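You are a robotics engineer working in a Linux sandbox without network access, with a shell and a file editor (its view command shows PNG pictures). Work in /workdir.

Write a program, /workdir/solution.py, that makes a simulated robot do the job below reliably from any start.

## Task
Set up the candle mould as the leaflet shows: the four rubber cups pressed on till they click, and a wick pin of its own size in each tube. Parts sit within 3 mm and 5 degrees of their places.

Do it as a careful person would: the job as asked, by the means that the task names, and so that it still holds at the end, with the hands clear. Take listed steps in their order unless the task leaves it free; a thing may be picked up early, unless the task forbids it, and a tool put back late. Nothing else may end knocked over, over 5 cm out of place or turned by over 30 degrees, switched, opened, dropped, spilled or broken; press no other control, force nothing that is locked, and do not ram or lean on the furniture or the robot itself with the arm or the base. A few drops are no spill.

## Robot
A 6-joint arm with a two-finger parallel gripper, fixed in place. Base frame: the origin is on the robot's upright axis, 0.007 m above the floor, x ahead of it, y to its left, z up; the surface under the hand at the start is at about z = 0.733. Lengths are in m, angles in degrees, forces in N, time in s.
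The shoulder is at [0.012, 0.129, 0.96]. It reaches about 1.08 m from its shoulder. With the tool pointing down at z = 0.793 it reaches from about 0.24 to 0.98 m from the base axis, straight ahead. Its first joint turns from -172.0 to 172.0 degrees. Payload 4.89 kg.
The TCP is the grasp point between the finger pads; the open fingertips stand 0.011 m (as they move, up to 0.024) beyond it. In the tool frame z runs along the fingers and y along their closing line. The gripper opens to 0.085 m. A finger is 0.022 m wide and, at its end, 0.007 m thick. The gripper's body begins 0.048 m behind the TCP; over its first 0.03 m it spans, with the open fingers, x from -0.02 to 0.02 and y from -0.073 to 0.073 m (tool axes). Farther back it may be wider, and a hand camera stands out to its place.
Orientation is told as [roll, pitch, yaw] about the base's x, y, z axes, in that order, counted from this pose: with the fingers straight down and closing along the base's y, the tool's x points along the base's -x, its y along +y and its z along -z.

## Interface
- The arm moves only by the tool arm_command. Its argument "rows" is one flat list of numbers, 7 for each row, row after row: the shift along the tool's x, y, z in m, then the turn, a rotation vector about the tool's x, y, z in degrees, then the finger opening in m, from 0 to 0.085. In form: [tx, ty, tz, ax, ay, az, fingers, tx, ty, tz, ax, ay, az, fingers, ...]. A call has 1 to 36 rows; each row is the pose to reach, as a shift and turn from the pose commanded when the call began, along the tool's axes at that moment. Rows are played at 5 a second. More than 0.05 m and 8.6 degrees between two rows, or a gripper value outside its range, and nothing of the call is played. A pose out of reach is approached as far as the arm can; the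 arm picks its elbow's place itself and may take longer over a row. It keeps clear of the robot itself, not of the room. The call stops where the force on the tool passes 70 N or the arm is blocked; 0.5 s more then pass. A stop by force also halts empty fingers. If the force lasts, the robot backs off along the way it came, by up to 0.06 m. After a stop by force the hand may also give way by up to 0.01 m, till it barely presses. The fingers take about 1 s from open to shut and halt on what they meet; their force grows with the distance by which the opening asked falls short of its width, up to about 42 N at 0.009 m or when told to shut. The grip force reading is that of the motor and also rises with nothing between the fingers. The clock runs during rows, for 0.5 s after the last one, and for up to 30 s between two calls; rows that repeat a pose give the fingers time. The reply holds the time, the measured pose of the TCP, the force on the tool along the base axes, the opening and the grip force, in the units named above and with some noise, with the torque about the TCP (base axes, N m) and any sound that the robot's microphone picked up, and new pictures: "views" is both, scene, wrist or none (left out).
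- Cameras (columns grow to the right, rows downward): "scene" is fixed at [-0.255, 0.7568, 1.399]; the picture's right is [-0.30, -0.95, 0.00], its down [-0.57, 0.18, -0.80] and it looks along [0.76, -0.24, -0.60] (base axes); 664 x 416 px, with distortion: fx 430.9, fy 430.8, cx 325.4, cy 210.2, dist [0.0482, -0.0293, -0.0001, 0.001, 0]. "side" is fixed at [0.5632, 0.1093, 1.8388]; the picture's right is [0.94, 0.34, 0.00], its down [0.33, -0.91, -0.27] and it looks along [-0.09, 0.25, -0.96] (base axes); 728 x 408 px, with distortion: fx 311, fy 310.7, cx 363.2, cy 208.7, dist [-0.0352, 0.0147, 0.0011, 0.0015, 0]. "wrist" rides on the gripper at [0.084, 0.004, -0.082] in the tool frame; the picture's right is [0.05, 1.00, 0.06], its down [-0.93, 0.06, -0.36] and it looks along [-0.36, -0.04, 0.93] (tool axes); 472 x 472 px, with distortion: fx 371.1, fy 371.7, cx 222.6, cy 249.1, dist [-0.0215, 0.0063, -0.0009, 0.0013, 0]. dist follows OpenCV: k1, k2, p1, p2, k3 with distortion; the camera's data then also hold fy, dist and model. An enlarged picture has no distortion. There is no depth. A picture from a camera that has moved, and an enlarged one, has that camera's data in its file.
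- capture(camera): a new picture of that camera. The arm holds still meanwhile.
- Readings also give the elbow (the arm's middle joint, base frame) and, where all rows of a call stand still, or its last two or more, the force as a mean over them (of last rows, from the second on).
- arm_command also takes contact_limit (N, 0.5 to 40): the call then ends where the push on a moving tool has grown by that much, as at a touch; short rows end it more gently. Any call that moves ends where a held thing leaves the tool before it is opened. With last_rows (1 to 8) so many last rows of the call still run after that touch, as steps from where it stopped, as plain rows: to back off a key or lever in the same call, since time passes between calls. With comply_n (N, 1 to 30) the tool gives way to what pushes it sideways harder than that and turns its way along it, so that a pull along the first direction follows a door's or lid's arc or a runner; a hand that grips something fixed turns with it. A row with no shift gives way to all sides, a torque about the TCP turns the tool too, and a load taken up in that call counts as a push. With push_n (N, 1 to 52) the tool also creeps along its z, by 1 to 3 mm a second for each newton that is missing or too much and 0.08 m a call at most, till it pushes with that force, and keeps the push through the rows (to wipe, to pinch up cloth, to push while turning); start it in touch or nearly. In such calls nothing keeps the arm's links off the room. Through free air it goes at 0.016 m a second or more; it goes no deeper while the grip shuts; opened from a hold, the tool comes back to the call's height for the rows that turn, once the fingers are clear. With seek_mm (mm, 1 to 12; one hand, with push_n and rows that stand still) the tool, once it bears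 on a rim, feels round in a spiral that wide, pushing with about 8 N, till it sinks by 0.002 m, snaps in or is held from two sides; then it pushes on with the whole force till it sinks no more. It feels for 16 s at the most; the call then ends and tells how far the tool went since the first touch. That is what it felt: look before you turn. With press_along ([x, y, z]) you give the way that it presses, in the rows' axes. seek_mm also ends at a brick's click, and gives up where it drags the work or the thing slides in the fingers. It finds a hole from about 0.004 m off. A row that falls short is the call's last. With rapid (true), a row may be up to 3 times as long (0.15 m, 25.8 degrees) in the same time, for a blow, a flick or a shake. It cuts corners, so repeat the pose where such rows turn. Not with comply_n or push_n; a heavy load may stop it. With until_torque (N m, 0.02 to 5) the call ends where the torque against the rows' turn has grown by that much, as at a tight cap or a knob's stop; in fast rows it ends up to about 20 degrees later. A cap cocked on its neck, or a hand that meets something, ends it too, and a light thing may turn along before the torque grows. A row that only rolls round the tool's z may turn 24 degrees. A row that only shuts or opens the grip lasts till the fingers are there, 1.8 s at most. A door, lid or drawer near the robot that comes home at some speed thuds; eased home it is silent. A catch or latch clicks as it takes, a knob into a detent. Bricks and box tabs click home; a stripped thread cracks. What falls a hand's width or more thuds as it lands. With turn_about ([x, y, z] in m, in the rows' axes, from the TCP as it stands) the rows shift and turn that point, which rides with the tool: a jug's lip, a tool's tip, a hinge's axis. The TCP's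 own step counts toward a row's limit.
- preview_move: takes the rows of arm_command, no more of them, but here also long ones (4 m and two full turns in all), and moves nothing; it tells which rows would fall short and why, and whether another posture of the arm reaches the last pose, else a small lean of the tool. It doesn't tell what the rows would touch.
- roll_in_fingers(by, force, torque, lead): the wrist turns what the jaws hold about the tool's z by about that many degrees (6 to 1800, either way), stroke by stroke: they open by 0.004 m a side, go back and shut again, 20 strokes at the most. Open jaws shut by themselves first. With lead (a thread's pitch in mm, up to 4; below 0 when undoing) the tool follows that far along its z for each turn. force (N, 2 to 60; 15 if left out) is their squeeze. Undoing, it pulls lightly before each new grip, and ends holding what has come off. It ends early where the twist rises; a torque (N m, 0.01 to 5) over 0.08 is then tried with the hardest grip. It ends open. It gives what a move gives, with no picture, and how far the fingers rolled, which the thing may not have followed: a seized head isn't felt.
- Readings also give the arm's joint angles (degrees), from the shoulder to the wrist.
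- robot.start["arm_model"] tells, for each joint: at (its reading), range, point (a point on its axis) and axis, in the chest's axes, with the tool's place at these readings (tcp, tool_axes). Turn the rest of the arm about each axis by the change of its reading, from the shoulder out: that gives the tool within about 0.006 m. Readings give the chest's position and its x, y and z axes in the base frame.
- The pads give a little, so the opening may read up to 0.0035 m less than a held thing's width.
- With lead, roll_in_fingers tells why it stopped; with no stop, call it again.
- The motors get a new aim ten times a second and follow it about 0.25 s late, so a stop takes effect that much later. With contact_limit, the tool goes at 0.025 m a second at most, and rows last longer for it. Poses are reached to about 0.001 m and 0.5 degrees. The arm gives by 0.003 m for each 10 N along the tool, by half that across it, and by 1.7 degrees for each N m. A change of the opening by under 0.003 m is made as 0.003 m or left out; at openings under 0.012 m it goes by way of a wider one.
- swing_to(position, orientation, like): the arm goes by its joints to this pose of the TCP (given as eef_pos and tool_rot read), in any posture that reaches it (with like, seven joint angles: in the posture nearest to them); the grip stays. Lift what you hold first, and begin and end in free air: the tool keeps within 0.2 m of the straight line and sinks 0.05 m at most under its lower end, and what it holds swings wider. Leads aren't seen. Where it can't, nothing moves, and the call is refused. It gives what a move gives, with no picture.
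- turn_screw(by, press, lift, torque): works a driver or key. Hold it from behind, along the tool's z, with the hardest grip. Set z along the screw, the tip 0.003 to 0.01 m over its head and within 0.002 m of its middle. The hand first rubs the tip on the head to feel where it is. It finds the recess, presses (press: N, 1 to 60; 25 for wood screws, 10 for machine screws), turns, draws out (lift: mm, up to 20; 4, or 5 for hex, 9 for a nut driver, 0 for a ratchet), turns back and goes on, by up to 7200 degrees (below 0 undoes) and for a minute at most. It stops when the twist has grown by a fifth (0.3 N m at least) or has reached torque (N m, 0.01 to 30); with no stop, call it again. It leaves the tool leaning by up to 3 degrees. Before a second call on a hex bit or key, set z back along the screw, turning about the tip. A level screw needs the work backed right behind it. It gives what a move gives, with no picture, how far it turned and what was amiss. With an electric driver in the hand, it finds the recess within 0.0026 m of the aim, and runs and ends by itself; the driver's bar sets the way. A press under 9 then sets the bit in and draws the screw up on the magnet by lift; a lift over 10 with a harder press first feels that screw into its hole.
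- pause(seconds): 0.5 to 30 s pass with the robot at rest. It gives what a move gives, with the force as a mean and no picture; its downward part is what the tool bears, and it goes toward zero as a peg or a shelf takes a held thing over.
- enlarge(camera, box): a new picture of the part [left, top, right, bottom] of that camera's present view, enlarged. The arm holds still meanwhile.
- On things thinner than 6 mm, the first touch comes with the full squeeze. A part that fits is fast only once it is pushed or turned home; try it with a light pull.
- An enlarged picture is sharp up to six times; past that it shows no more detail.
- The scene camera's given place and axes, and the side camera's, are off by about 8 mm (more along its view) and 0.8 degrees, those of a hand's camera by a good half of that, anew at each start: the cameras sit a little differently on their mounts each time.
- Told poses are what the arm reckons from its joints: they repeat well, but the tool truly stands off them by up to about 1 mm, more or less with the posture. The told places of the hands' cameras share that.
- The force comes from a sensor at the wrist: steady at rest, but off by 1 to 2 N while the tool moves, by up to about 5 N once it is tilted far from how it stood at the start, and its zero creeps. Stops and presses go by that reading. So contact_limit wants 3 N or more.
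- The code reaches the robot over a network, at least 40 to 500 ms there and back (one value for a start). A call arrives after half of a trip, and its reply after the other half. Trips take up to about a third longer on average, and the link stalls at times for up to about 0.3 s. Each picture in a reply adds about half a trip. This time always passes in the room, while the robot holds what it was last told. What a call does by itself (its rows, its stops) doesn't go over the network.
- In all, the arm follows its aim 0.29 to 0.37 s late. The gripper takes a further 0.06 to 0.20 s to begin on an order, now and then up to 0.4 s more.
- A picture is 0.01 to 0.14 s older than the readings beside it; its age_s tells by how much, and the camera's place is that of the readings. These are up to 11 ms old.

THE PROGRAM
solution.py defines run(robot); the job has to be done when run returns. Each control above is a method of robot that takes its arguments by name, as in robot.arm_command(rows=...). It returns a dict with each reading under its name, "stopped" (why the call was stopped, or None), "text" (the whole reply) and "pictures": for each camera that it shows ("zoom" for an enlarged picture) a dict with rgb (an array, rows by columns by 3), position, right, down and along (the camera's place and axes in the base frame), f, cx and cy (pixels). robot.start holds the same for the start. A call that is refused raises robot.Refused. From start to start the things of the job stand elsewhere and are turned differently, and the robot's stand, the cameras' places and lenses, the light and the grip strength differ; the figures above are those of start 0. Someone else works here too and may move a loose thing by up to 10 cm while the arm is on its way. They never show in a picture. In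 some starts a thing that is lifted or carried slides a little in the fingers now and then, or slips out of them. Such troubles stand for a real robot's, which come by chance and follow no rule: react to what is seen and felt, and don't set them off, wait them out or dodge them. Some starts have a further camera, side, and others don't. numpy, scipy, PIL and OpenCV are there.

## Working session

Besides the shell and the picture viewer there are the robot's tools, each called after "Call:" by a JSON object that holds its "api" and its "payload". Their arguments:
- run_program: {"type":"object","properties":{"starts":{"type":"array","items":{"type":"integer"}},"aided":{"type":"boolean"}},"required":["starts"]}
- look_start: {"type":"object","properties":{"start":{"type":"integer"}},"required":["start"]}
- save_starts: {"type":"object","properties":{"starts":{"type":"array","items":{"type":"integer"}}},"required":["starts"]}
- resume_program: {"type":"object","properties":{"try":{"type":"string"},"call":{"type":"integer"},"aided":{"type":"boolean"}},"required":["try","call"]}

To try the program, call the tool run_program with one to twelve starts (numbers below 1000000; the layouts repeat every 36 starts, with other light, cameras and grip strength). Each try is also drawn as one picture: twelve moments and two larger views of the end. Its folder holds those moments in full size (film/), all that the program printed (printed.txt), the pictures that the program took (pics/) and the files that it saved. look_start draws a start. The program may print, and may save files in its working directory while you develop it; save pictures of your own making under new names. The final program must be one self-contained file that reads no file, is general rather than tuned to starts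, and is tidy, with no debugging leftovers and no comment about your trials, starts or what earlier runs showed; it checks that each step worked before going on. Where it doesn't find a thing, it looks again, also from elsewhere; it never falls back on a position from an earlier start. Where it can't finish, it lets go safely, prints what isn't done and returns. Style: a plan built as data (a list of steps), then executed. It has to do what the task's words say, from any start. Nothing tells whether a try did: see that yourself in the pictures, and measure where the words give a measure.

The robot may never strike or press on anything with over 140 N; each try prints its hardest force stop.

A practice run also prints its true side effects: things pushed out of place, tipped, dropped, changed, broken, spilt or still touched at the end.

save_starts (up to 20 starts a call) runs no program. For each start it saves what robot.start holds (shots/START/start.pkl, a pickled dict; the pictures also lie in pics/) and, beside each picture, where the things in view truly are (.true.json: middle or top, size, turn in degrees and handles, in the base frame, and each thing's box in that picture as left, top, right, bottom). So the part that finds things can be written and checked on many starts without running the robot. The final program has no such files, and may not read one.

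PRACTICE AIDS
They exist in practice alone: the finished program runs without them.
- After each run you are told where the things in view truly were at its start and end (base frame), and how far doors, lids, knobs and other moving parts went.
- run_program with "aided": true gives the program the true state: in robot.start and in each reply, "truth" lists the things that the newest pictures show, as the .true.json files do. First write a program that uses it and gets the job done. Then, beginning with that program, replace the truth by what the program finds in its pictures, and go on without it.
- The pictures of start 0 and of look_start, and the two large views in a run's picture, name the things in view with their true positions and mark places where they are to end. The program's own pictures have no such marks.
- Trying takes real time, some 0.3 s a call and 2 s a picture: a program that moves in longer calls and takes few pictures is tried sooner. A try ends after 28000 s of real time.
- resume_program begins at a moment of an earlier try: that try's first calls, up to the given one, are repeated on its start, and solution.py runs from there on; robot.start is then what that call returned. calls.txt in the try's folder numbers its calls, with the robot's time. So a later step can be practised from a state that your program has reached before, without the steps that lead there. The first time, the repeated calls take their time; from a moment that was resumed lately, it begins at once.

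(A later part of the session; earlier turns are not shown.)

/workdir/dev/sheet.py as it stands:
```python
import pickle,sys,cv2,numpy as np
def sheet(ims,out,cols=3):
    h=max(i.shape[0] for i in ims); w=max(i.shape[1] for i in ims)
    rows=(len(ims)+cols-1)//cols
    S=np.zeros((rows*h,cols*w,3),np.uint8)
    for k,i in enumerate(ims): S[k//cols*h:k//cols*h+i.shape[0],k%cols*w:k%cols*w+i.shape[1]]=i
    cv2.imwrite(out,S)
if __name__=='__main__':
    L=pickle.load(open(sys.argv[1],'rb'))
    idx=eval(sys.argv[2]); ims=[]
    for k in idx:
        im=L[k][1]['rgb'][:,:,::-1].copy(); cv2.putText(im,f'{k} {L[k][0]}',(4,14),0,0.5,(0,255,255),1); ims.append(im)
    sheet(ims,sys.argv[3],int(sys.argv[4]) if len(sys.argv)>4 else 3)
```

```bash
cd /workdir && cat parts/30_views.py
```

```text
# ---------------------------------------------------------------- pictures

def sample(image, pixels):
    """Bilinear values of an image at an array of (column, row)."""
    flat = np.asarray(pixels, np.float32).reshape(-1, 2)
    count = len(flat)
    sheet = np.zeros((count // 1024 + 1, 1024, 2), np.float32)
    sheet.reshape(-1, 2)[:count] = flat
    values = cv2.remap(image, sheet, None, cv2.INTER_LINEAR, borderMode=cv2.BORDER_REPLICATE)
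    return values.reshape(-1, *image.shape[2:])[:count].reshape(pixels.shape[:-1] + image.shape[2:])


def stitch(tiles):
    """Joins enlarged pictures from one place: the picture, its focal length and its centre."""
    f = np.mean([tile["f"] for tile in tiles])
    centres = [np.array([tile["cx"], tile["cy"]]) for tile in tiles]
    if len(tiles) == 1:
        return tiles[0]["rgb"], f, centres[0]
    low = np.min([-c / t["f"] for t, c in zip(tiles, centres)], axis=0) * f + 3
    high = np.max([(t["rgb"].shape[1::-1] - c) / t["f"] for t, c in zip(tiles, centres)], axis=0) * f - 3
    size = tuple(int(n) for n in high - low)
    total, weights = 0, 1e-9
    for tile, centre in zip(tiles, centres):
        zoom = f / tile["f"]
        warp = np.column_stack([np.eye(2) * zoom, -low - centre * zoom])
        fade = np.outer(*(np.bartlett(n) + 1e-3 for n in tile["rgb"].shape[:2])).astype(np.float32)
        fade = cv2.warpAffine(fade, warp, size)[..., None]
        total = total + fade * cv2.warpAffine(tile["rgb"], warp, size, borderMode=cv2.BORDER_REPLICATE)
        weights = weights + fade
    return np.round(total / weights).astype(np.uint8), f, -low


def camera_pose(picture):
    axes = np.column_stack([picture["right"], picture["down"], picture["along"]])
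    return pose(Rotation.from_matrix(axes).as_matrix(), picture["position"])


@dataclass
class Mount:
    """The wrist camera's told pose on the tool, and the correction to it."""
    told: np.ndarray
    fix: np.ndarray

    @property
    def true(self):
        return self.told @ self.fix


class View:
    """A picture from the wrist camera, with the pose and opening that the hand had."""

    def __init__(self, tiles, mount, opening):
        self.rgb, self.f, self.centre = stitch(tiles)
        self.told, self.mount, self.opening = camera_pose(tiles[-1]), mount, opening
        self._tones = {}

    @property
    def camera(self):
        return self.told @ self.mount.fix

    @property
    def tool(self):
        return self.told @ inverse(self.mount.told)

    def project(self, points):
        """Pixels and depths of points in the base frame."""
        local = apply(inverse(self.camera), points)
        depth = np.maximum(local[..., 2], 0.01)
        return local[..., :2] * (self.f / depth[..., None]) + self.centre, depth

    def on_level(self, pixels, height):
        """Where the rays through these pixels meet a level plane."""
        camera = self.camera
        flat = (pixels - self.centre) / self.f
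        rays = flat @ camera[:3, :2].T + camera[:3, 2]
        return camera[:3, 3] + rays * (height - camera[2, 3]) / np.minimum(rays[..., 2:], -0.05)

    def frames(self, pixels, border=2):
        limit = np.array(self.rgb.shape[1::-1]) - 1 - border
        return np.all((pixels >= border) & (pixels <= limit), axis=-1)

    def shows(self, points, others=()):
        """Which points lie in the picture, hidden neither by the fingers nor by the other things."""
        bodies = [(hand_shape(round(self.opening, 3)), self.tool)] + [(o.shape, o.pose) for o in others]
        return self.frames(self.project(points)[0]) & in_sight(points, self.camera[:3, 3], bodies)

    def tones(self, blur):
        """The blurred picture on a log scale, on which contrast doesn't depend on the light."""
        if blur not in self._tones:
            self._tones[blur] = np.log(cv2.GaussianBlur(self.rgb.astype(np.float32), (0, 0), blur) + 40)
        return self._tones[blur]


def in_sight(points, eye, bodies, margin=0.4 * MM):
    """Which points none of the bodies, given as (shape, pose), hides from the eye."""
    seen = np.ones(len(points), bool)
    rays = unit(points - eye)
    for shape, T in bodies:
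        to_body = apply(T, shape.middle) - eye
        miss = to_body @ to_body - (rays @ to_body) ** 2
        near = seen & (miss < (shape.radius + 2 * MM) ** 2)
        if near.any():
            back = inverse(T)
            seen[near] = ~shape.hides(apply(back, points[near]), apply(back, eye), margin)
    return seen


class EdgeMatch:
    """A thing's edges in one view, each with the picture's nearest steps of colour."""

    TAPS = 12
    CLEAR_STEP = 0.05
    NOISE = 0.5 * MM

    def __init__(self, view, thing, others, reach, offset=np.zeros(3)):
        self.view, self.thing = view, thing
        edges = thing.shape.outline(apply(inverse(thing.pose), view.camera[:3, 3]))
        points = apply(thing.pose, edges[:, :3])
        edges = edges[view.frames(view.project(points)[0]) if thing.kind == "pads" else
                      view.shows(points, [other for other in others if other is not thing])]
        points = apply(thing.pose, edges[:, :3]) + offset
        pixels, depth = view.project(points)
        ahead = view.project(points + edges[:, 3:6] @ thing.pose[:3, :3].T * MM)[0] - pixels
        self.points = edges[:, :3] / thing.shape.mm
        self.pixel_size = view.project(thing.middle)[1] / view.f
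        self.weight = edges[:, 6] * np.linalg.norm(ahead, axis=1) * depth / view.f / MM
        self.origin, along = pixels, unit(ahead)
        self.normal = along[:, ::-1] * (-1, 1)
        stride = max(0.6, reach / self.pixel_size / self.TAPS)
        taps = np.arange(-self.TAPS - 2, self.TAPS + 3) * stride
        probe = pixels[:, None] + taps[:, None] * self.normal[:, None]
        tones = view.tones(0.7 if stride < 1.4 else 1.5 if stride < 3 else 3)
        spread = max(1.2, 0.4 * MM / self.pixel_size)
        profile = sum(sample(tones, probe + k * spread * along[:, None]) for k in (-1, 0, 1)) / 3
        self._find_steps(np.exp(profile), stride)

    def _find_steps(self, profile, stride):
        change = profile[:, 2:] - profile[:, :-2]
        step = np.linalg.norm(change, axis=-1)
        contrast = np.linalg.norm(change / profile[:, 1:-1], axis=-1)[:, 1:-1]
        before, here, after = step[:, :-2], step[:, 1:-1], step[:, 2:]
        peaks = np.where((here > before) & (here >= after), contrast, 0)
        fine = np.clip((after - before) / np.maximum(4 * here - 2 * before - 2 * after, 1e-9), -0.5, 0.5)
        best = np.argsort(-peaks, axis=1)[:, :4]
        self.steps = (best - self.TAPS + np.take_along_axis(fine, best, 1)) * stride * self.pixel_size
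        peaks = np.take_along_axis(peaks, best, 1) ** 2
        self.clarity = peaks / (peaks + self.CLEAR_STEP ** 2)

    def compare(self, tolerance, offset=np.zeros(3)):
        """The edge points, their misses (m) from the likeliest steps, and how far those are trusted."""
        points = apply(self.thing.pose, self.points * self.thing.shape.mm) + offset
        moved = np.sum((self.view.project(points)[0] - self.origin) * self.normal, axis=1)
        misses = self.steps - (moved * self.pixel_size)[:, None]
        trust = self.clarity / (1 + (misses / max(tolerance, 1.2 * self.pixel_size)) ** 2) ** 2
        pick = np.arange(len(points)), trust.argmax(1)
        return points, misses[pick], trust[pick]

    def directions(self, points):
        """For each edge point, how its miss shrinks with a shift of the point."""
        camera = self.view.camera
        local = apply(inverse(camera), points)
        inward = -np.sum(self.normal * local[:, :2], axis=1) / local[:, 2]
        gain = self.view.f * self.pixel_size / local[:, 2:]
        return np.column_stack([self.normal, inward]) * gain @ camera[:3, :3].T

    def equations(self, tolerance, offset=np.zeros(3)):
        """Rows, weights and misses for changes of the mount, the scale, the thing's pose and the view's place."""
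        points, misses, trust = self.compare(tolerance, offset)
        push, camera = self.directions(points), self.view.camera
        local, sideways = apply(inverse(camera), points), push @ camera[:3, :3]
        rows = np.column_stack([-sideways, -np.cross(local, sideways),
                                np.sum(push * (points - self.thing.pose[:3, 3]), axis=1),
                                push, np.cross(points - self.thing.middle, push), push])
        return rows, trust * self.weight / (self.NOISE ** 2 + self.pixel_size ** 2), misses


def agreement(thing, views, others=(), rivals=()):
    """The share of the thing's visible edges that the views bear out, and how many are visible.

    Edges that lie on the image of a rival don't count for it.
    """
    found = visible = 1e-9
    for view in views:
        match = EdgeMatch(view, thing, others, 1.5 * MM)
        offset = np.zeros(3)
        for tolerance in (1.2 * MM, 0.8 * MM, 0.6 * MM):
            points, misses, trust = match.compare(tolerance, offset)
            rows = match.directions(points)
            pull = rows.T * trust * match.weight
            offset += np.linalg.solve(pull @ rows + 2 * np.eye(3), pull @ misses - 2 * offset)
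        points, _, trust = match.compare(0.6 * MM, offset)
        eye = view.camera[:3, 3]
        own = in_sight(2 * points - eye, eye, [(rival.shape, rival.pose) for rival in rivals], 2 * MM)
        found += trust * own @ match.weight
        visible += match.weight.sum()
    return found / (visible + 5), visible


POSTURE_ERROR = 0.35 * MM


def fit(things, views, others=(), reaches=(4, 2, 1), slack=(5, 5, 5, 10, 10, 10), kit=None):
    """Moves the things till their edges lie on those in the views.

    reaches: how far (mm) edges are sought, round by round. slack: how far the poses may be off,
    in mm and degrees along and about the base axes. The arm's reckoning differs a little between
    postures, so each view but the last may shift. With a kit, its scale and the camera's mount are
    fitted as well, with the open finger pads as a gauge.
    """
    mount, first_view = views[0].mount, 7 + 6 * len(things)
    common = np.r_[4 * MM, 4 * MM, 8 * MM, [0.008] * 3, 0.03] if kit else np.full(7, 1e-9)
    own = np.r_[np.multiply(slack[:3], MM), np.radians(slack[3:])]
    spread = np.r_[common, np.tile(own, len(things)), [POSTURE_ERROR] * 3 * len(views)]
    if not kit:
        spread[-3:] = 1e-9
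    total = np.zeros(len(spread))
    offsets = total[first_view:].reshape(-1, 3)
    for reach in np.multiply(reaches, MM):
        matches = [(i, j, EdgeMatch(view, thing, others, reach, offsets[j]))
                   for i, thing in enumerate(things) for j, view in enumerate(views)]
        pads = [EdgeMatch(view, Thing("pads", view.tool, kit), (), reach) for view in views[-3:] if kit]
        for tolerance in reach * np.array([0.9, 0.7, 0.5, 0.4]):
            stiffness, pull = np.eye(len(spread)), -total / spread
            terms = [(np.r_[:7, 7 + 6 * i:13 + 6 * i, first_view + 3 * j:first_view + 3 * j + 3],
                      *match.equations(tolerance, offsets[j])) for i, j, match in matches]
            for columns, rows, weights, misses in terms + [(np.r_[:6], *m.equations(tolerance)) for m in pads]:
                rows = rows[:, :len(columns)] * spread[columns]
                stiffness[np.ix_(columns, columns)] += rows.T * weights @ rows
                pull[columns] += rows.T * weights @ misses
            change = np.linalg.solve(stiffness, pull) * spread
            total += change
            for thing, move in zip(things, change[7:first_view].reshape(-1, 6)):
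                spin = Rotation.from_rotvec(move[3:]).as_matrix()
                thing.pose = shifted(turned(thing.pose, spin, thing.middle), move[:3])
            if kit:
                mount.fix = mount.fix @ pose(Rotation.from_rotvec(change[3:6]).as_matrix(), change[:3])
                kit.scale *= 1 + change[6]
    return offsets
```

```bash
cd /workdir && cat parts/35_search.py
```

```text
# ---------------------------------------------------------------- finding things

class Relief:
    """How high the table and the things on it stand, with the things grown by a margin."""

    def __init__(self, things, level, margin, cell=2 * MM):
        skin = np.vstack([thing.skin for thing in things])
        self.cell, self.corner = cell, skin[:, :2].min(0) - margin - 12 * cell
        cells = ((skin[:, :2] - self.corner) / cell).astype(int)
        heights = np.zeros(cells.max(0) + cells.min(0) + 1, np.float32)
        np.maximum.at(heights, tuple(cells.T), np.maximum(skin[:, 2] - level, 0))
        heights = cv2.morphologyEx(heights, cv2.MORPH_CLOSE, disc(4 * MM / cell))
        self.heights = cv2.dilate(heights, disc(margin / cell)) + np.float32(level)

    def under(self, points):
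        cells = ((points[..., :2] - self.corner) / self.cell).astype(int)
        rows, columns = self.heights.shape
        return self.heights[np.clip(cells[..., 0], 0, rows - 1), np.clip(cells[..., 1], 0, columns - 1)]

    def clearance(self, poses, points):
        """For each pose, how far the lowest of the points that ride with it stays above the relief."""
        gaps = [np.zeros(0)]
        for first in range(0, len(poses), 200):
            batch = poses[first:first + 200]
            moved = points @ np.swapaxes(batch[:, :3, :3], 1, 2) + batch[:, None, :3, 3]
            gaps.append((moved[..., 2] - self.under(moved)).min(1))
        return np.concatenate(gaps)


def disc(radius):
    span = np.arange(-int(radius + 0.5), int(radius + 0.5) + 1)
    return (np.hypot(*np.meshgrid(span, span)) < radius + 0.5).astype(np.uint8)


def stud_row(view, level):
    """The pixels of the base's four bright studs, in their order, or None."""
    height = level + 16 * MM
    per_mm = view.f * MM / view.project(view.on_level(view.centre, height))[1]
    red = np.log(cv2.GaussianBlur(view.rgb[..., 0].astype(np.float32), (0, 0), 1.8 * per_mm) + 15)
    ring = disc(9 * per_mm)
    ring = ring - cv2.erode(ring, disc(1), borderValue=0)
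    lone = (red - cv2.dilate(red, ring)) * (red == cv2.dilate(red, disc(5 * per_mm)))
    rows, columns = np.nonzero(lone > 0.12)
    order = np.argsort(-lone[rows, columns])[:60]
    pixels, strength = np.column_stack([columns, rows])[order], lone[rows, columns][order]
    spots = view.on_level(pixels, height)
    shares = (np.array(STUDS)[:, None] - STUDS[0]) / np.ptp(STUDS)
    best, found = 0, None
    for a, b in combinations(spots, 2):
        if 0.82 < np.linalg.norm(b - a) / (np.ptp(STUDS) * MM) < 1.12:
            misses = np.linalg.norm((a + shares * (b - a))[:, None] - spots, axis=-1)
            row = misses.argmin(1)
            merit = strength[row].min() * (1 - misses.min(1).max() / (3.5 * MM))
            if merit > best:
                best, found = merit, pixels[row]
    return found if best > 0.1 else None


def gauge_base(views, level):
    """Finds the base by its studs, and with it the kit's scale, the table and the camera's mount."""
    rows = [(view, row) for view in views if (row := stud_row(view, level)) is not None]
    if not rows:
        return None
    spots = [view.on_level(row, level + 16 * MM) for view, row in rows]
    centres = np.mean(spots, axis=1)
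    usual = np.linalg.norm(centres[:, None] - centres, axis=-1).sum(1).argmin()
    along = spots[usual][-1] - spots[usual][0]
    rows = [(view, row[np.argsort(seen @ along)]) for (view, row), seen in zip(rows, spots)
            if np.linalg.norm(seen.mean(0) - centres[usual]) < 0.05]
    mount = views[0].mount
    base = Thing("base", pose(), Kit(1, level))
    guess = np.r_[np.zeros(6), centres[usual][:2], level, bearing(along), 0.96]
    spread = np.r_[4 * MM, 4 * MM, 8 * MM, [0.008] * 3, 0.05, 0.05, 0.015, 10, 0.05]

    def misses(changes):
        values = guess + changes * spread
        mount.fix = pose(Rotation.from_rotvec(values[3:6]).as_matrix(), values[:3])
        base.pose, base.kit.scale = pose(turn(Z, values[9]), values[6:9]), values[10]
        studs = apply(base.pose, np.array([(x, 0, 16.5) for x in STUDS]) * MM * base.kit.scale)
        return np.r_[np.ravel([view.project(studs)[0] - row for view, row in rows]), changes]

    misses(least_squares(misses, np.zeros(len(guess)), loss="soft_l1").x)
    fit([base], [view for view, _ in rows], reaches=(5, 3, 2, 1.5, 1), slack=(5, 5, 5, 0.01, 0.01, 3), kit=base.kit)
    base.kit.level = base.pose[2, 3]
    base.kit.grey = np.median(np.log(colours_on(base, [view for view, _ in rows]) + 10), axis=0)
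    return base


def colours_on(thing, views, others=()):
    skin = thing.skin[::len(thing.skin) // 300 + 1]
    colours = [sample(view.rgb, view.project(skin[view.shows(skin, others)])[0]) for view in views]
    return np.vstack(colours + [np.zeros((1, 3))]).astype(np.float32)


class Rest(NamedTuple):
    """A way to lie: the tilt and the step of the yaws to try, how high it is propped (mm), how usual it is."""
    tilt: float
    step: float = 360
    props: float = 0
    odds: float = 1


RESTS = {
    "base": [Rest(0, 3)], "rack": [Rest(0, 3)], "tray": [Rest(0, 3)], "leaflet": [Rest(60, 2)],
    "rail": [Rest(0, 3, props=15), Rest(0, 3, props=4)],
    "cup": [Rest(0), Rest(28, 30, odds=0.85), Rest(90, 15, odds=0.7)],
    "upright": [Rest(0, 6), Rest(90, 4, odds=0.6)],
    "tube": [Rest(0), Rest(74, 3), Rest(86, 3), Rest(91, 3, props=6), Rest(180, odds=0.6)],
    "pin": [Rest(0), Rest(0, props=-7), Rest(14, 30), Rest(180, odds=0.7),
            *(Rest(tilt, 8) for tilt in (58, 72, 88, 110, 124, 138))],
}
FACING_THE_ROBOT = ("leaflet", "tray")
EYES = unit(np.array([p for p in product((-1, -0.42, 0, 0.42, 1), repeat=3) if np.abs(p).max() == 1]))

# The colours of the kinds, against the base's grey: bounds on the logs of red/green, green/blue and green.
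OAK = [(0.15, 0.45), (0.18, 0.55), (-0.5, 1.0)]
PEWTER = [(-0.3, 0.15), (-0.12, 0.12), (-3, 3)]
TINTS = {
    "base": [(-0.08, 0.08), (-0.08, 0.08), (-1.2, 0.25)],
    "leaflet": [(-0.1, 0.1), (-0.1, 0.1), (0.5, 3)],
    "tray": [(-0.08, 0.08), (-0.05, 0.1), (0, 1.0)],
    "rack": [(0.42, 1.2), (-0.15, 0.4), (-1.0, 0.7)],
    "cup": [(0.42, 1.3), (-0.15, 0.45), (-1.2, 0.9)],
    "slim pin": [(0.08, 0.42), (0.2, 0.55), (-0.3, 1.2)],
    "stout pin": [(0.08, 0.48), (0.08, 0.33), (-1.0, 0.5)],
    "rail": OAK, "upright": OAK, "slim tube": PEWTER, "stout tube": PEWTER,
}


def likeness(thing, colours):
    """How well colours suit a thing, from 0 to 1."""
    red, green, blue = np.moveaxis(np.log(colours + 10) - thing.kit.grey, -1, 0)
    beyond = sum((value - np.clip(value, *bounds)) ** 2
                 for value, bounds in zip((red - green, green - blue, green), TINTS[thing.kind]))
    return 1 / (1 + beyond / 0.07 ** 2)


@lru_cache(maxsize=32)
def templates(shape):
    """The point where a shape's edges are densest, and even samples of its outline from each of EYES."""
    anchor = np.average(shape.creases[:, :3], axis=0, weights=shape.creases[:, 6])
    samples = []
    for eye in EYES:
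        edges = shape.outline(anchor + 0.6 * eye)
        ladder = np.cumsum(edges[:, 6] * np.linalg.norm(np.cross(edges[:, 3:6], eye), axis=1))
        samples.append(edges[np.searchsorted(ladder, (np.arange(72) + 0.5) / 72 * ladder[-1]), :6]
                       if len(edges) else np.zeros((72, 6)))
    return anchor, np.array(samples) - np.r_[anchor, 0, 0, 0]


class EdgeField:
    """The edges of a view that no known thing accounts for, sorted by direction and spread a little."""

    BINS = 8

    def __init__(self, view, known, grain, around):
        self.view, self.zoom = view, min(1.0, view.project(around)[1] / view.f / grain)
        small = cv2.resize(view.rgb, None, fx=self.zoom, fy=self.zoom, interpolation=cv2.INTER_AREA)
        self.colours, self._promise = cv2.GaussianBlur(small.astype(np.float32), (0, 0), 0.8), {}
        tones = np.log(self.colours + 40)
        across, down = (cv2.Sobel(tones, cv2.CV_32F, *order, scale=0.25) for order in ((1, 0), (0, 1)))
        doubled = np.sum((across + 1j * down) ** 2, axis=-1)
        power, heading = np.abs(doubled), np.angle(doubled) / 2
        pixels = np.moveaxis(np.indices(power.shape, np.float32)[::-1], 0, -1)
        normal = np.stack([np.cos(heading), np.sin(heading)], axis=-1)
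        ridge = (power >= sample(power, pixels + normal)) & (power >= sample(power, pixels - normal))
        clarity = ridge * power / (power + np.float32(0.07 ** 2))
        maps = [clarity * np.cos(heading - np.float32(np.pi * k / self.BINS)) ** 16 for k in range(self.BINS)]
        for thing in known:
            self._erase(maps, thing)
        spread = np.array([cv2.GaussianBlur(cv2.dilate(m, disc(2)), (0, 0), 1.0) for m in maps])
        self.maps = np.clip(100 * (spread - 0.4 * spread.mean(0)), -10, 100).astype(np.int8)
        ground = view.on_level((pixels[4::8, 4::8] + 0.5) / self.zoom - 0.5, around[2])
        open_to_view = view.shows(ground.reshape(-1, 3), [thing for thing in known if thing.kind == "leaflet"])
        self.open = cv2.resize(open_to_view.reshape(ground.shape[:2]).astype(np.float32), power.shape[::-1])
        self.open[[0, -1]] = self.open[:, [0, -1]] = 0
        self.maps[:, self.open < 0.5] = 20
        self.busy = np.median([cv2.GaussianBlur(m, (0, 0), 12) for m in maps], axis=0)

    def _pixels(self, points):
        return (self.view.project(points)[0] + 0.5) * self.zoom - 0.5

    def _bins(self, points, tangents):
        ahead = self._pixels(points + tangents * MM) - self._pixels(points)
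        return np.round((bearing(ahead) + 90) * self.BINS / 180).astype(int) % self.BINS

    def _erase(self, maps, thing):
        edges = thing.shape.outline(apply(inverse(thing.pose), self.view.camera[:3, 3]))
        points, tangents = apply(thing.pose, edges[:, :3]), edges[:, 3:6] @ thing.pose[:3, :3].T
        strokes = np.stack([self._pixels(points + side * 2 * MM * tangents) for side in (-1, 1)], axis=1)
        bins = self._bins(points, tangents)
        for k, image in enumerate(maps):
            alike = (bins - k + 2) % self.BINS < 5
            cv2.polylines(image, list(np.round(strokes[alike]).astype(np.int32)), False, 0, 3)

    def shows(self, points):
        return sample(self.open, self._pixels(points)) > 0.5

    def promise(self, thing, points):
        """How much of a thing's colour lies round the points; for a small thing, also how many edges."""
        if thing.kind not in self._promise:
            tinted = cv2.GaussianBlur(likeness(thing, self.colours), (0, 0), 7)
            self._promise[thing.kind] = tinted if thing.large else tinted * self.busy
        return sample(self._promise[thing.kind], self._pixels(points))

    def scores(self, samples, rotations, anchors):
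        """How well an outline matches at each of some nearby anchors (rows), for each rotation (columns)."""
        centre = anchors.mean(0)
        nearest = ((self.view.camera[:3, 3] - centre) @ rotations @ EYES.T).argmax(1)
        points, tangents = (samples[nearest, :, k:k + 3] @ np.swapaxes(rotations, 1, 2) for k in (0, 3))
        offsets = np.round(self._pixels(centre + points) - self._pixels(centre)).astype(np.int32)
        spots = np.round(self._pixels(anchors)).astype(np.int32)
        _, height, width = self.maps.shape
        columns = np.clip(spots[:, 0, None, None] + offsets[..., 0], 0, width - 1)
        rows = np.clip(spots[:, 1, None, None] + offsets[..., 1], 0, height - 1)
        planes = (self._bins(centre + points, tangents) * height * width).astype(np.int32)
        return self.maps.take(rows * width + columns + planes).sum(-1, dtype=np.int16) / (100 * samples.shape[1])


def proposals(thing, fields, spots, count):
    """The likeliest poses, with their scores, of a thing that rests on one of the spots."""
    anchor, samples = templates(thing.shape)
    found = []
    for rest in RESTS[thing.family]:
        rotations = turn(Z, np.arange(0, 360, rest.step)) @ turn(X, rest.tilt)
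        anchors = spots + Z * (rest.props * MM - ((thing.shape.skin - anchor) @ rotations[0, 2]).min())
        seen = np.array([field.shows(anchors) for field in fields])
        shares = seen / (seen.sum(0) + 0.3)
        promise = np.sum([field.promise(thing, anchors) for field in fields] * shares, axis=0)
        chosen = np.argsort(-promise)[:min(2500, np.sum(promise > 0.02 * promise.max()))]
        tiles = np.floor(anchors[chosen] / (0.05, 0.05, 0.02)) @ (1e4, 1e2, 1)
        for tile in np.unique(tiles):
            group = chosen[tiles == tile]
            total = sum(share[:, None] * field.scores(samples, rotations, anchors[group])
                        for field, share in zip(fields, shares[:, group]) if share.any())
            if thing.kind in FACING_THE_ROBOT:
                total = total * (angle_between(rotations[:, :2, 1], anchors[group[0], :2]) < 75)
            place, rotation = np.unravel_index(total.argmax(), total.shape)
            found.append((total.max() * rest.odds, anchors[group[place]], rotations[rotation]))
    kept = []
    for score, place, rotation in sorted(found, key=lambda entry: -entry[0]):
        near = [R for _, p, R in kept if np.linalg.norm(p - place) < 0.025]
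        if len(kept) < count and len(near) < 2 and all(angle_between(R[:, 2], rotation[:, 2]) > 22 for R in near):
            kept.append((score, place, rotation))
    return [(score, thing.at(pose(rotation, place - rotation @ anchor))) for score, place, rotation in kept]


def overlap(a, b):
    """Whether two things would share the same room."""
    if np.linalg.norm(a.middle - b.middle) > a.shape.radius + b.shape.radius:
        return False
    a, b = sorted((a, b), key=lambda thing: thing.shape.radius)
    return np.mean(b.shape.distance(apply(inverse(b.pose), a.skin[::3])) < -MM) > 0.12 or \
        np.linalg.norm(a.middle - b.middle) < 0.008


def supports(area, known, grain, raised):
    """Points of an area that a thing may rest on: the table, the flat plates, and if raised also higher tops."""
    level = known[0].kit.level
    span = np.arange(-1.3, 1.3, 3 * grain)
    spots = np.stack([*np.meshgrid(span, span), np.full((len(span),) * 2, level)], axis=-1).reshape(-1, 3)
    spots = spots[area(spots)]
    if not raised:
        return spots
    plates = [thing for thing in known if thing.large and thing.middle[2] < level + 0.04]
    ground = Relief(plates, level, 0).under(spots) - level
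    return np.vstack([spots + np.outer(np.minimum(ground, 8 * MM), Z), (spots + np.outer(ground, Z))[ground > 0.01]])


def search(wanted, views, known, area):
    """Finds as many as it can of the wanted things in an area, given as a test of points on the table."""
    large = wanted[0].large
    grain = 2 * MM if large else 0.8 * MM
    spots = supports(area, known, grain, not large)
    few = spots[::len(spots) // 300 + 1]
    framed = [few[view.frames(view.project(few)[0])] for view in views]
    fields = [EdgeField(view, known, grain, part.mean(0)) for view, part in zip(views, framed) if len(part)]
    if not fields:
        return []

    def merit(guess, showing, prior):
        share, visible = agreement(guess, showing, known + found, found)
        guess.note = (*guess.note[:2], share, visible)
        return prior * (share - 0.25) * visible ** 0.25

    found, queue = [], []
    for thing in {thing.kind: thing for thing in wanted}.values():
        count = sum(other.kind == thing.kind for other in wanted)
        for score, guess in proposals(thing, fields, spots, 4 + 3 * count - 3 * large):
            showing = [field.view for field in fields if field.shows(guess.skin[::20]).mean() > 0.2]
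            if showing:
                fit([guess], showing, known, reaches=(8, 4, 2) if large else (4, 2.5, 1.5),
                    slack=(8, 8, 3 if guess.kind == "rail" else 0.2, 0.3, 0.3, 4) if large else (3, 3, 3, 6, 6, 6))
                tint = likeness(guess, colours_on(guess, showing, known)).mean()
                guess.note = (score, tint)
                entry = guess, showing, score * min(1, tint / 0.7) ** 2
                queue.append((merit(*entry), entry))
    DEBUG.append(list(queue))
    while queue and len(found) < len(wanted):
        queue.sort(key=lambda item: item[0])
        stale, entry = queue.pop()
        guess = entry[0]
        lacking = sum(t.kind == guess.kind for t in wanted) > sum(t.kind == guess.kind for t in found)
        if stale > LEAST_MERIT and lacking and not any(overlap(guess, t) for t in found + known if not t.large):
            guess.merit = fresh = merit(*entry)
            if fresh > 0.97 * stale:
                found.append(guess)
            else:
                queue.append((fresh, entry))
    return found


LEAST_MERIT = 0.08
DEBUG = []
```

```bash
cd /workdir && cat parts/40_arm.py parts/50_room.py dev/collect.py dev/lib.py
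```

```text
# ---------------------------------------------------------------- the arm

FINGERS_DOWN = np.diag([-1.0, 1.0, -1.0])


class Kinematics:
    """The arm in the posture that it starts in: elbow up, wrist unflipped."""

    FULL = 0.994

    def __init__(self, start):
        arm, chest = start["arm_model"], np.array(start["chest position"])
        points, axes = np.array(arm["point"]) + chest, np.array(arm["axis"])
        self.origin = np.r_[points[0, :2], points[1, 2]]
        self.upper_arm = np.linalg.norm(np.cross(points[3] - points[1], axes[1]))
        self.forearm = np.linalg.norm(np.cross(points[4] - points[3], axes[1]))
        self.aside = (points[6] - points[0]) @ axes[1]
        self.wrist = abs((points[6] - points[5]) @ axes[5])
        self.hand = (np.array(arm["tcp"]) + chest - points[5]) @ axes[6]

    def solve(self, T):
        """For tool poses: the wrist's (pitch, yaw, roll), the arm's stretch, and points along its far end."""
        x, z = T[..., :3, 0], T[..., :3, 2]
        centre = T[..., :3, 3] - self.hand * z - self.origin
        radius = np.maximum(np.linalg.norm(centre[..., :2], axis=-1), abs(self.aside))
        swing = np.arctan2(centre[..., 1], centre[..., 0]) - np.arcsin(self.aside / radius)
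        ahead = np.multiply.outer(np.cos(swing), X) + np.multiply.outer(np.sin(swing), Y)
        left = np.cross(Z, ahead)
        pitch = np.arctan2(-np.sum(z * ahead, -1), -z[..., 2])
        yaw = np.arccos(np.clip(np.sum(z * left, -1), -1, 1))
        link = ahead * np.cos(pitch)[..., None] - Z * np.sin(pitch)[..., None]
        roll = np.arctan2(-np.sum(x * np.cross(z, link), -1), -np.sum(x * link, -1))
        knee = centre - self.wrist * link
        end = knee - self.aside * left
        stretch = np.linalg.norm(end, axis=-1) / (self.upper_arm + self.forearm)
        elbow = end / 2 + np.cross(unit(end), left) * (self.upper_arm * np.sqrt(1 - np.minimum(stretch, 1) ** 2))[..., None]
        housings = np.stack([centre, knee, *(end + share * (elbow - end) for share in (0, 0.25, 0.5))], axis=-2)
        return np.degrees(np.stack([pitch, yaw, roll], axis=-1)), stretch, housings + self.origin

    def reaches(self, T):
        angles, stretch, _ = self.solve(T)
        return np.all(np.abs(angles - (0, 90, 0)) < (88, 62, 170), axis=-1) & (stretch > 0.36) & (stretch < self.FULL)

    def drawn_in(self, poses):
        """The poses, each moved toward the robot as far as it takes to come within reach."""
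        for _ in range(60):
            excess = np.maximum(self.solve(poses)[1] - self.FULL, 0)
            if not excess.any():
                break
            inward = unit((self.origin - poses[..., :3, 3]) * (1, 1, 0))
            poses = shifted(poses, inward * (0.8 * excess + 0.2 * MM * (excess > 0))[..., None])
        return poses

    def tool_pose(self, places, angles):
        """Tool poses from places of the TCP and the wrist's angles."""
        (pitch, yaw, roll), out = np.transpose(angles), places - self.origin
        aside = self.aside + self.hand * np.cos(np.radians(yaw))
        swing = bearing(out) - np.degrees(np.arcsin(np.clip(aside / np.linalg.norm(out[..., :2], axis=-1), -1, 1)))
        return pose(turn(Z, swing) @ turn(Y, pitch) @ turn(X, 90 - yaw) @ FINGERS_DOWN @ turn(Z, roll), places)

    def sweep(self, a, b):
        """Rows from one pose to another, in an arc round the robot and with the wrist turning evenly."""
        ends = np.array([a, b])
        out = ends[:, :3, 3] - self.origin
        ends = np.column_stack([np.hypot(*out[:, :2].T), bearing(out), out[:, 2], self.solve(ends)[0]])
        for count in range(2, 200):
            marks = np.linspace(*ends, count)
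            places = turn(Z, marks[:, 1])[:, :, 0] * marks[:, :1] + Z * marks[:, 2:3] + self.origin
            poses = self.tool_pose(places, marks[:, 3:])
            if np.all(row_count(poses[:-1], poses[1:]) <= 1):
                break
        return poses[1:]


def row_count(a, b, stride=0.044):
    step = inverse(a) @ b
    turning = np.linalg.norm(rotation_vector(step[..., :3, :3]), axis=-1)
    return np.maximum(np.linalg.norm(step[..., :3, 3], axis=-1) / stride, turning / 7.8)


def straight(a, b, stride=0.044):
    """Rows along a straight line from one pose to another."""
    shares = np.linspace(0, 1, int(row_count(a, b, stride)) + 2)[1:, None]
    step = inverse(a) @ b
    spin = Rotation.from_rotvec(shares * rotation_vector(step[:3, :3]), degrees=True)
    return a @ pose(spin.as_matrix(), shares * step[:3, 3])


class Arm:
    """Moves the tool and takes pictures with the wrist camera."""

    ROWS_PER_CALL = 22

    def __init__(self, robot):
        self.robot, self.reading, self.asked = robot, robot.start, OPEN
        self.kinematics = Kinematics(robot.start)
        self.lens = robot.start["pictures"]["wrist"]
        self.mount = Mount(inverse(self.tool) @ camera_pose(self.lens), pose())

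    @property
    def tool(self):
        rotation = Rotation.from_euler("xyz", self.reading["tool_rot"], degrees=True).as_matrix()
        return pose(rotation @ FINGERS_DOWN, self.reading["eef_pos"])

    @property
    def opening(self):
        return self.reading["grip_width"]

    @property
    def force(self):
        return np.array(self.reading["force"])

    def play(self, poses, **options):
        """Sends the tool through the poses. Tells whether it got to the last one without a stop."""
        for first in range(0, len(poses), self.ROWS_PER_CALL):
            batch = np.array(poses[first:first + self.ROWS_PER_CALL])
            steps = inverse(self.tool) @ batch
            rows = np.column_stack([steps[:, :3, 3], rotation_vector(steps[:, :3, :3]), [self.asked] * len(steps)])
            self.reading = self.robot.arm_command(rows=rows.ravel().tolist(), **options)
            if self.reading["stopped"] or row_count(self.tool, batch[-1]) > 0.15:
                return False
        return True

    def slide(self, goal, stride=0.02, **options):
        return self.play([*straight(self.tool, goal, stride), goal], **options)

    def set_fingers(self, opening):
        self.asked = float(np.clip(opening, 0, OPEN))
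        self.reading = self.robot.arm_command(rows=([0.0] * 6 + [self.asked]) * 2)

    def _view(self, boxes):
        tiles = [self.robot.enlarge(camera="wrist", box=[int(round(n)) for n in box])["pictures"]["zoom"]
                 for box in boxes]
        return View(tiles, self.mount, self.opening)

    def look_wide(self, sharp=False):
        """The camera's whole view; a sharp one is joined from four enlarged quarters."""
        size = np.array(self.lens["rgb"].shape[1::-1])
        part = size // 2 + 8 if sharp else size
        corners = sorted(set(product(*zip((0, 0), size - part))))
        return self._view([(*corner, *(corner + part)) for corner in corners])

    def look_at(self, points, margin=0.012):
        """An enlarged view that holds the points."""
        size = np.array(self.lens["rgb"].shape[1::-1])
        local = apply(inverse(self.tool @ self.mount.true), points)
        depth = np.maximum(local[:, 2:], 0.02)
        low, high = (extreme((local[:, :2] + side * margin) / depth, axis=0) * self.lens["f"]
                     + (self.lens["cx"], self.lens["cy"]) for extreme, side in ((np.min, -1), (np.max, 1)))
        low, high = np.clip([low, high], 0, size)
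        half = int(np.clip((high - low).max() / 2, 40, size.min() / 2))
        middle = np.round(np.clip((low + high) / 2, half, size - half))
        return self._view([(*(middle - half), *(middle + half))])


# ---------------------------------------------------------------- room to move

class Room:
    """The free space over the table, for a hand that is to stay well away from some things."""

    def __init__(self, things, kinematics):
        self.things, self.kinematics, self.level = things, kinematics, things[0].kit.level
        self.near = Relief(things, self.level, 0.012, cell=0.003)
        self.far = Relief(things, self.level, 0.065, cell=0.01)

    def body_gap(self, poses):
        """How far the gripper's body, the camera, the wrist and the forearm stay above everything."""
        housings = self.kinematics.solve(poses)[2]
        arm = (housings[..., 2] - 0.07 - self.far.under(housings)).min(-1)
        return np.minimum(arm, self.near.clearance(poses, hand_body()))

    def gap(self, poses, openings, load=np.zeros((0, 3))):
        points = np.vstack([*(hand_shape(round(opening, 3)).skin[::3] for opening in openings), load[::2]])
        return np.minimum(self.body_gap(poses), self.near.clearance(poses, points))

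    def route(self, start, goal, openings, load):
        """Rows that rise, cross over as low as is safe, and come straight down to the goal."""
        routes = []
        for height in min(start[2, 3], goal[2, 3]) + np.arange(0, 0.32, 0.02):
            a, b = (shifted(T, Z * max(0, height - T[2, 3])) for T in (start, goal))
            legs = straight(start, a, 0.03), self.kinematics.sweep(a, b), straight(b, goal, 0.03)
            wanted = np.concatenate([[start], *legs])
            marks = self.kinematics.drawn_in(wanted)
            off_plumb = np.min([np.linalg.norm(marks[:, :2] - T[:2], axis=(1, 2)) for T in (start, goal)], axis=0) > 0.003
            between = [straight(p, q, 0.015) for p, q, test in zip(marks, marks[1:], off_plumb[:-1] | off_plumb[1:]) if test]
            gap = self.gap(np.concatenate(between), openings, load).min() if between else 1
            routes.append((min(gap, 0.015), -height, marks))
            if gap > 0.015:
                break
        marks = max(routes, key=lambda route: route[:2])[2]
        return [T for p, q in zip([start, *marks[1:]], marks[1:]) if row_count(p, q) > 1e-6 for T in straight(p, q, 0.048)]

    def vantage(self, arm, points, distance, earlier=(), ignore=None):
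        """A tool pose from which the points are well in sight, and from another side than in earlier views."""
        target = (points.min(0) + points.max(0)) / 2
        sides = np.vstack([Z, *(turn(Z, np.arange(0, 360, 30)) @ turn(Y, tilt) @ Z for tilt in (15, 28, 42, 55))])
        bodies = [(thing.shape, thing.pose) for thing in self.things if thing is not ignore]
        probes = points[::len(points) // 40 + 1]
        costs = np.array([3 - 3 * in_sight(probes, target + distance * side, bodies).mean() for side in sides])
        costs += (angle_between(sides, Z) / 50) ** 2
        for view in earlier:
            costs += 3 * np.exp(-(angle_between(sides, view.camera[:3, 3] - target) / 28) ** 2)
        above_fingers = turn(Z, np.arange(0, 360, 20)) @ turn(X, -6)
        axes = np.array([frame(-side) for side in sides])[:, None] @ above_fingers
        ranges = distance * np.array([1, 1.25, 1.6, 2.1])
        cameras = pose(axes, (target + np.multiply.outer(ranges, sides))[:, :, None])
        poses = cameras @ inverse(arm.mount.true)
        angles, stretch, _ = self.kinematics.solve(poses)
        costs = costs[:, None] + 2.5 * np.log(ranges)[:, None, None] + 20 * np.maximum(stretch - 0.96, 0)
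        costs += np.sum(np.abs(angles - self.kinematics.solve(arm.tool)[0]), axis=-1) / 400
        for view in earlier:
            costs += 0.6 * np.exp(-((angles[..., 2] - self.kinematics.solve(view.tool)[0][2]) / 50) ** 2)
        usable = self.kinematics.reaches(poses)
        poses = poses[usable][np.argsort(costs[usable])]
        for batch in np.array_split(poses, len(poses) // 60 + 1):
            clear = batch[self.gap(batch, [OPEN]) > 0.02]
            if len(clear):
                return clear[0]
        return None


import sys,pickle,time
def run(robot):
    sys.stdout=open('out.txt','w',buffering=1); np.set_printoptions(suppress=True)
    A=Arm(robot); K=A.kinematics; V=[]
    def shot(name):
        v=A.look_wide(True); V.append((name,v)); return v
    p=robot.start['pictures']['scene']; P=np.array(p['position']); a=np.array(p['along']); aim=bearing(P+a*(0.733-P[2])/a[2])
    st=aim+np.arange(-45,46,15)*(1 if bearing(A.tool[:3,3])<aim else -1)
    try:
        for b in st:
            T=pose(turn(Z,b))@pose(turn(Y,-10)@FINGERS_DOWN@turn(Z,90),(0.73,0,0.733+0.48))
            up=shifted(A.tool,Z*(T[2,3]-A.tool[2,3]))
            assert A.play([*straight(A.tool,up),*K.sweep(up,T),T]),A.reading['text']; shot('survey')
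        S=[v for n,v in V]; B=gauge_base(S,0.733); kit=B.kit; known=[B]
        def area(r0,r1,w): return lambda p:(np.abs(np.hypot(p[:,0],p[:,1])-(r0+r1)/2)<(r1-r0)/2)&(np.abs(bearing(p)-bearing(B.middle))<w)
        known+=search([Thing('leaflet',pose(),kit)],S,known,area(.95,1.3,35)); print([(t.kind,t.note) for t in known[1:]])
        def go(T): assert A.play([*Room(known,K).route(A.tool,T,[OPEN],np.zeros((0,3))),T]),A.reading['text']
        C=[]
        for k in range(3):
            go(Room(known,K).vantage(A,B.skin,0.34,C,B)); C.append(shot('cal')); print(K.solve(A.tool)[:2],A.tool[2,3]-kit.level)
        B=gauge_base(S+C,0.733); kit=B.kit; known[0]=B
        for k in('rack','rail'):
            F=search([Thing(k,pose(),kit)],S,known,area(.58,1.08,45)); known+=F; C=[]
            for i in range(2 if k=='rack' else 0):
                go(Room(known,K).vantage(A,F[0].skin,0.42,C,F[0])); C.append(shot(k))
    finally:
        pickle.dump(dict(views=[(n,{k:x for k,x in v.__dict__.items() if k not in('mount','_tones')}) for n,v in V],start=robot.start),open('log.pkl','wb'))
import os
os.environ['OPENBLAS_NUM_THREADS']='1'
import pickle,sys,json,time,glob
sys.path.insert(0,'/workdir/dev')
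from sheet import sheet
for _f in sorted(glob.glob('/workdir/parts/*.py')): exec(compile(open(_f).read(),_f,'exec'))
cv2.setNumThreads(1)
np.set_printoptions(suppress=True,linewidth=170,legacy='1.25')
def toolpose(r): return pose(Rotation.from_euler('xyz',r['tool_rot'],degrees=True).as_matrix()@np.diag([-1.,1,-1]),r['eef_pos'])
def load(path):
    D=pickle.load(open(path,'rb')); st=D['start']; w=st['pictures']['wrist']
    m=Mount(inverse(toolpose(st))@camera_pose(w),pose())
    if 'views' in D:
        V=[]
        for n,d in D['views']:
            v=View.__new__(View); v.__dict__.update(d,mount=m,_tones={}); V.append((n,v))
        return st,m,V
    V=[];L=D['log'];i=0
    while i<len(L):
        n=4 if L[i][0] in('survey','cal','tray','rack') else 2 if L[i][0]=='fing' else 1
        V.append((L[i][0],View([l[1] for l in L[i:i+n]],m,L[i][3]['grip_width']))); i+=n
    return st,m,V
def draw(view,things,others=(),crop=None,size=472,colour=(255,255,0)):
    im=view.rgb[:,:,::-1].copy(); lo=np.zeros(2); k=size/max(im.shape[:2])
    if crop is not None:
        uv=view.project(crop.skin)[0]; c=(uv.min(0)+uv.max(0))/2; h=(uv.max(0)-uv.min(0)).max()*0.7; lo=c-h; k=size/(2*h)
    im=cv2.warpAffine(im,np.column_stack([np.eye(2)*k,-lo*k]),(size,size),flags=cv2.INTER_CUBIC)
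    for t in things:
        e=t.shape.outline(apply(inverse(t.pose),view.camera[:3,3])); P=apply(t.pose,e[:,:3])
        if t.kind!='pads': P=P[view.shows(P,[o for o in others if o is not t])]
        for u in (view.project(P)[0]-lo)*k: cv2.circle(im,tuple(int(round(x*16)) for x in u),8,colour,-1,cv2.LINE_AA,4)
    return im
NAMES={'candle mould base':'base','oak upright':'upright','holed rail':'rail','slim pewter tube':'slim tube','stout pewter tube':'stout tube','slim wick pin':'slim pin','stout wick pin':'stout pin','rubber cup':'cup'}
SURVEYS=sorted(glob.glob('/workdir/runs/00[46]_*/log.pkl')+glob.glob('/workdir/runs/01[345]_*/log.pkl'))
def scene(s):
    f=[f for f in SURVEYS if f.split('/')[3].split('start')[1]==str(s)][-1]; st,m,V=load(f)
    m.fix,sc,lv,grey,T=pickle.load(open(f.replace('log.pkl','things.pkl'),'rb')); kit=Kit(sc,lv,grey)
    return st,V,[Thing(k,P,kit) for k,P in T]
```

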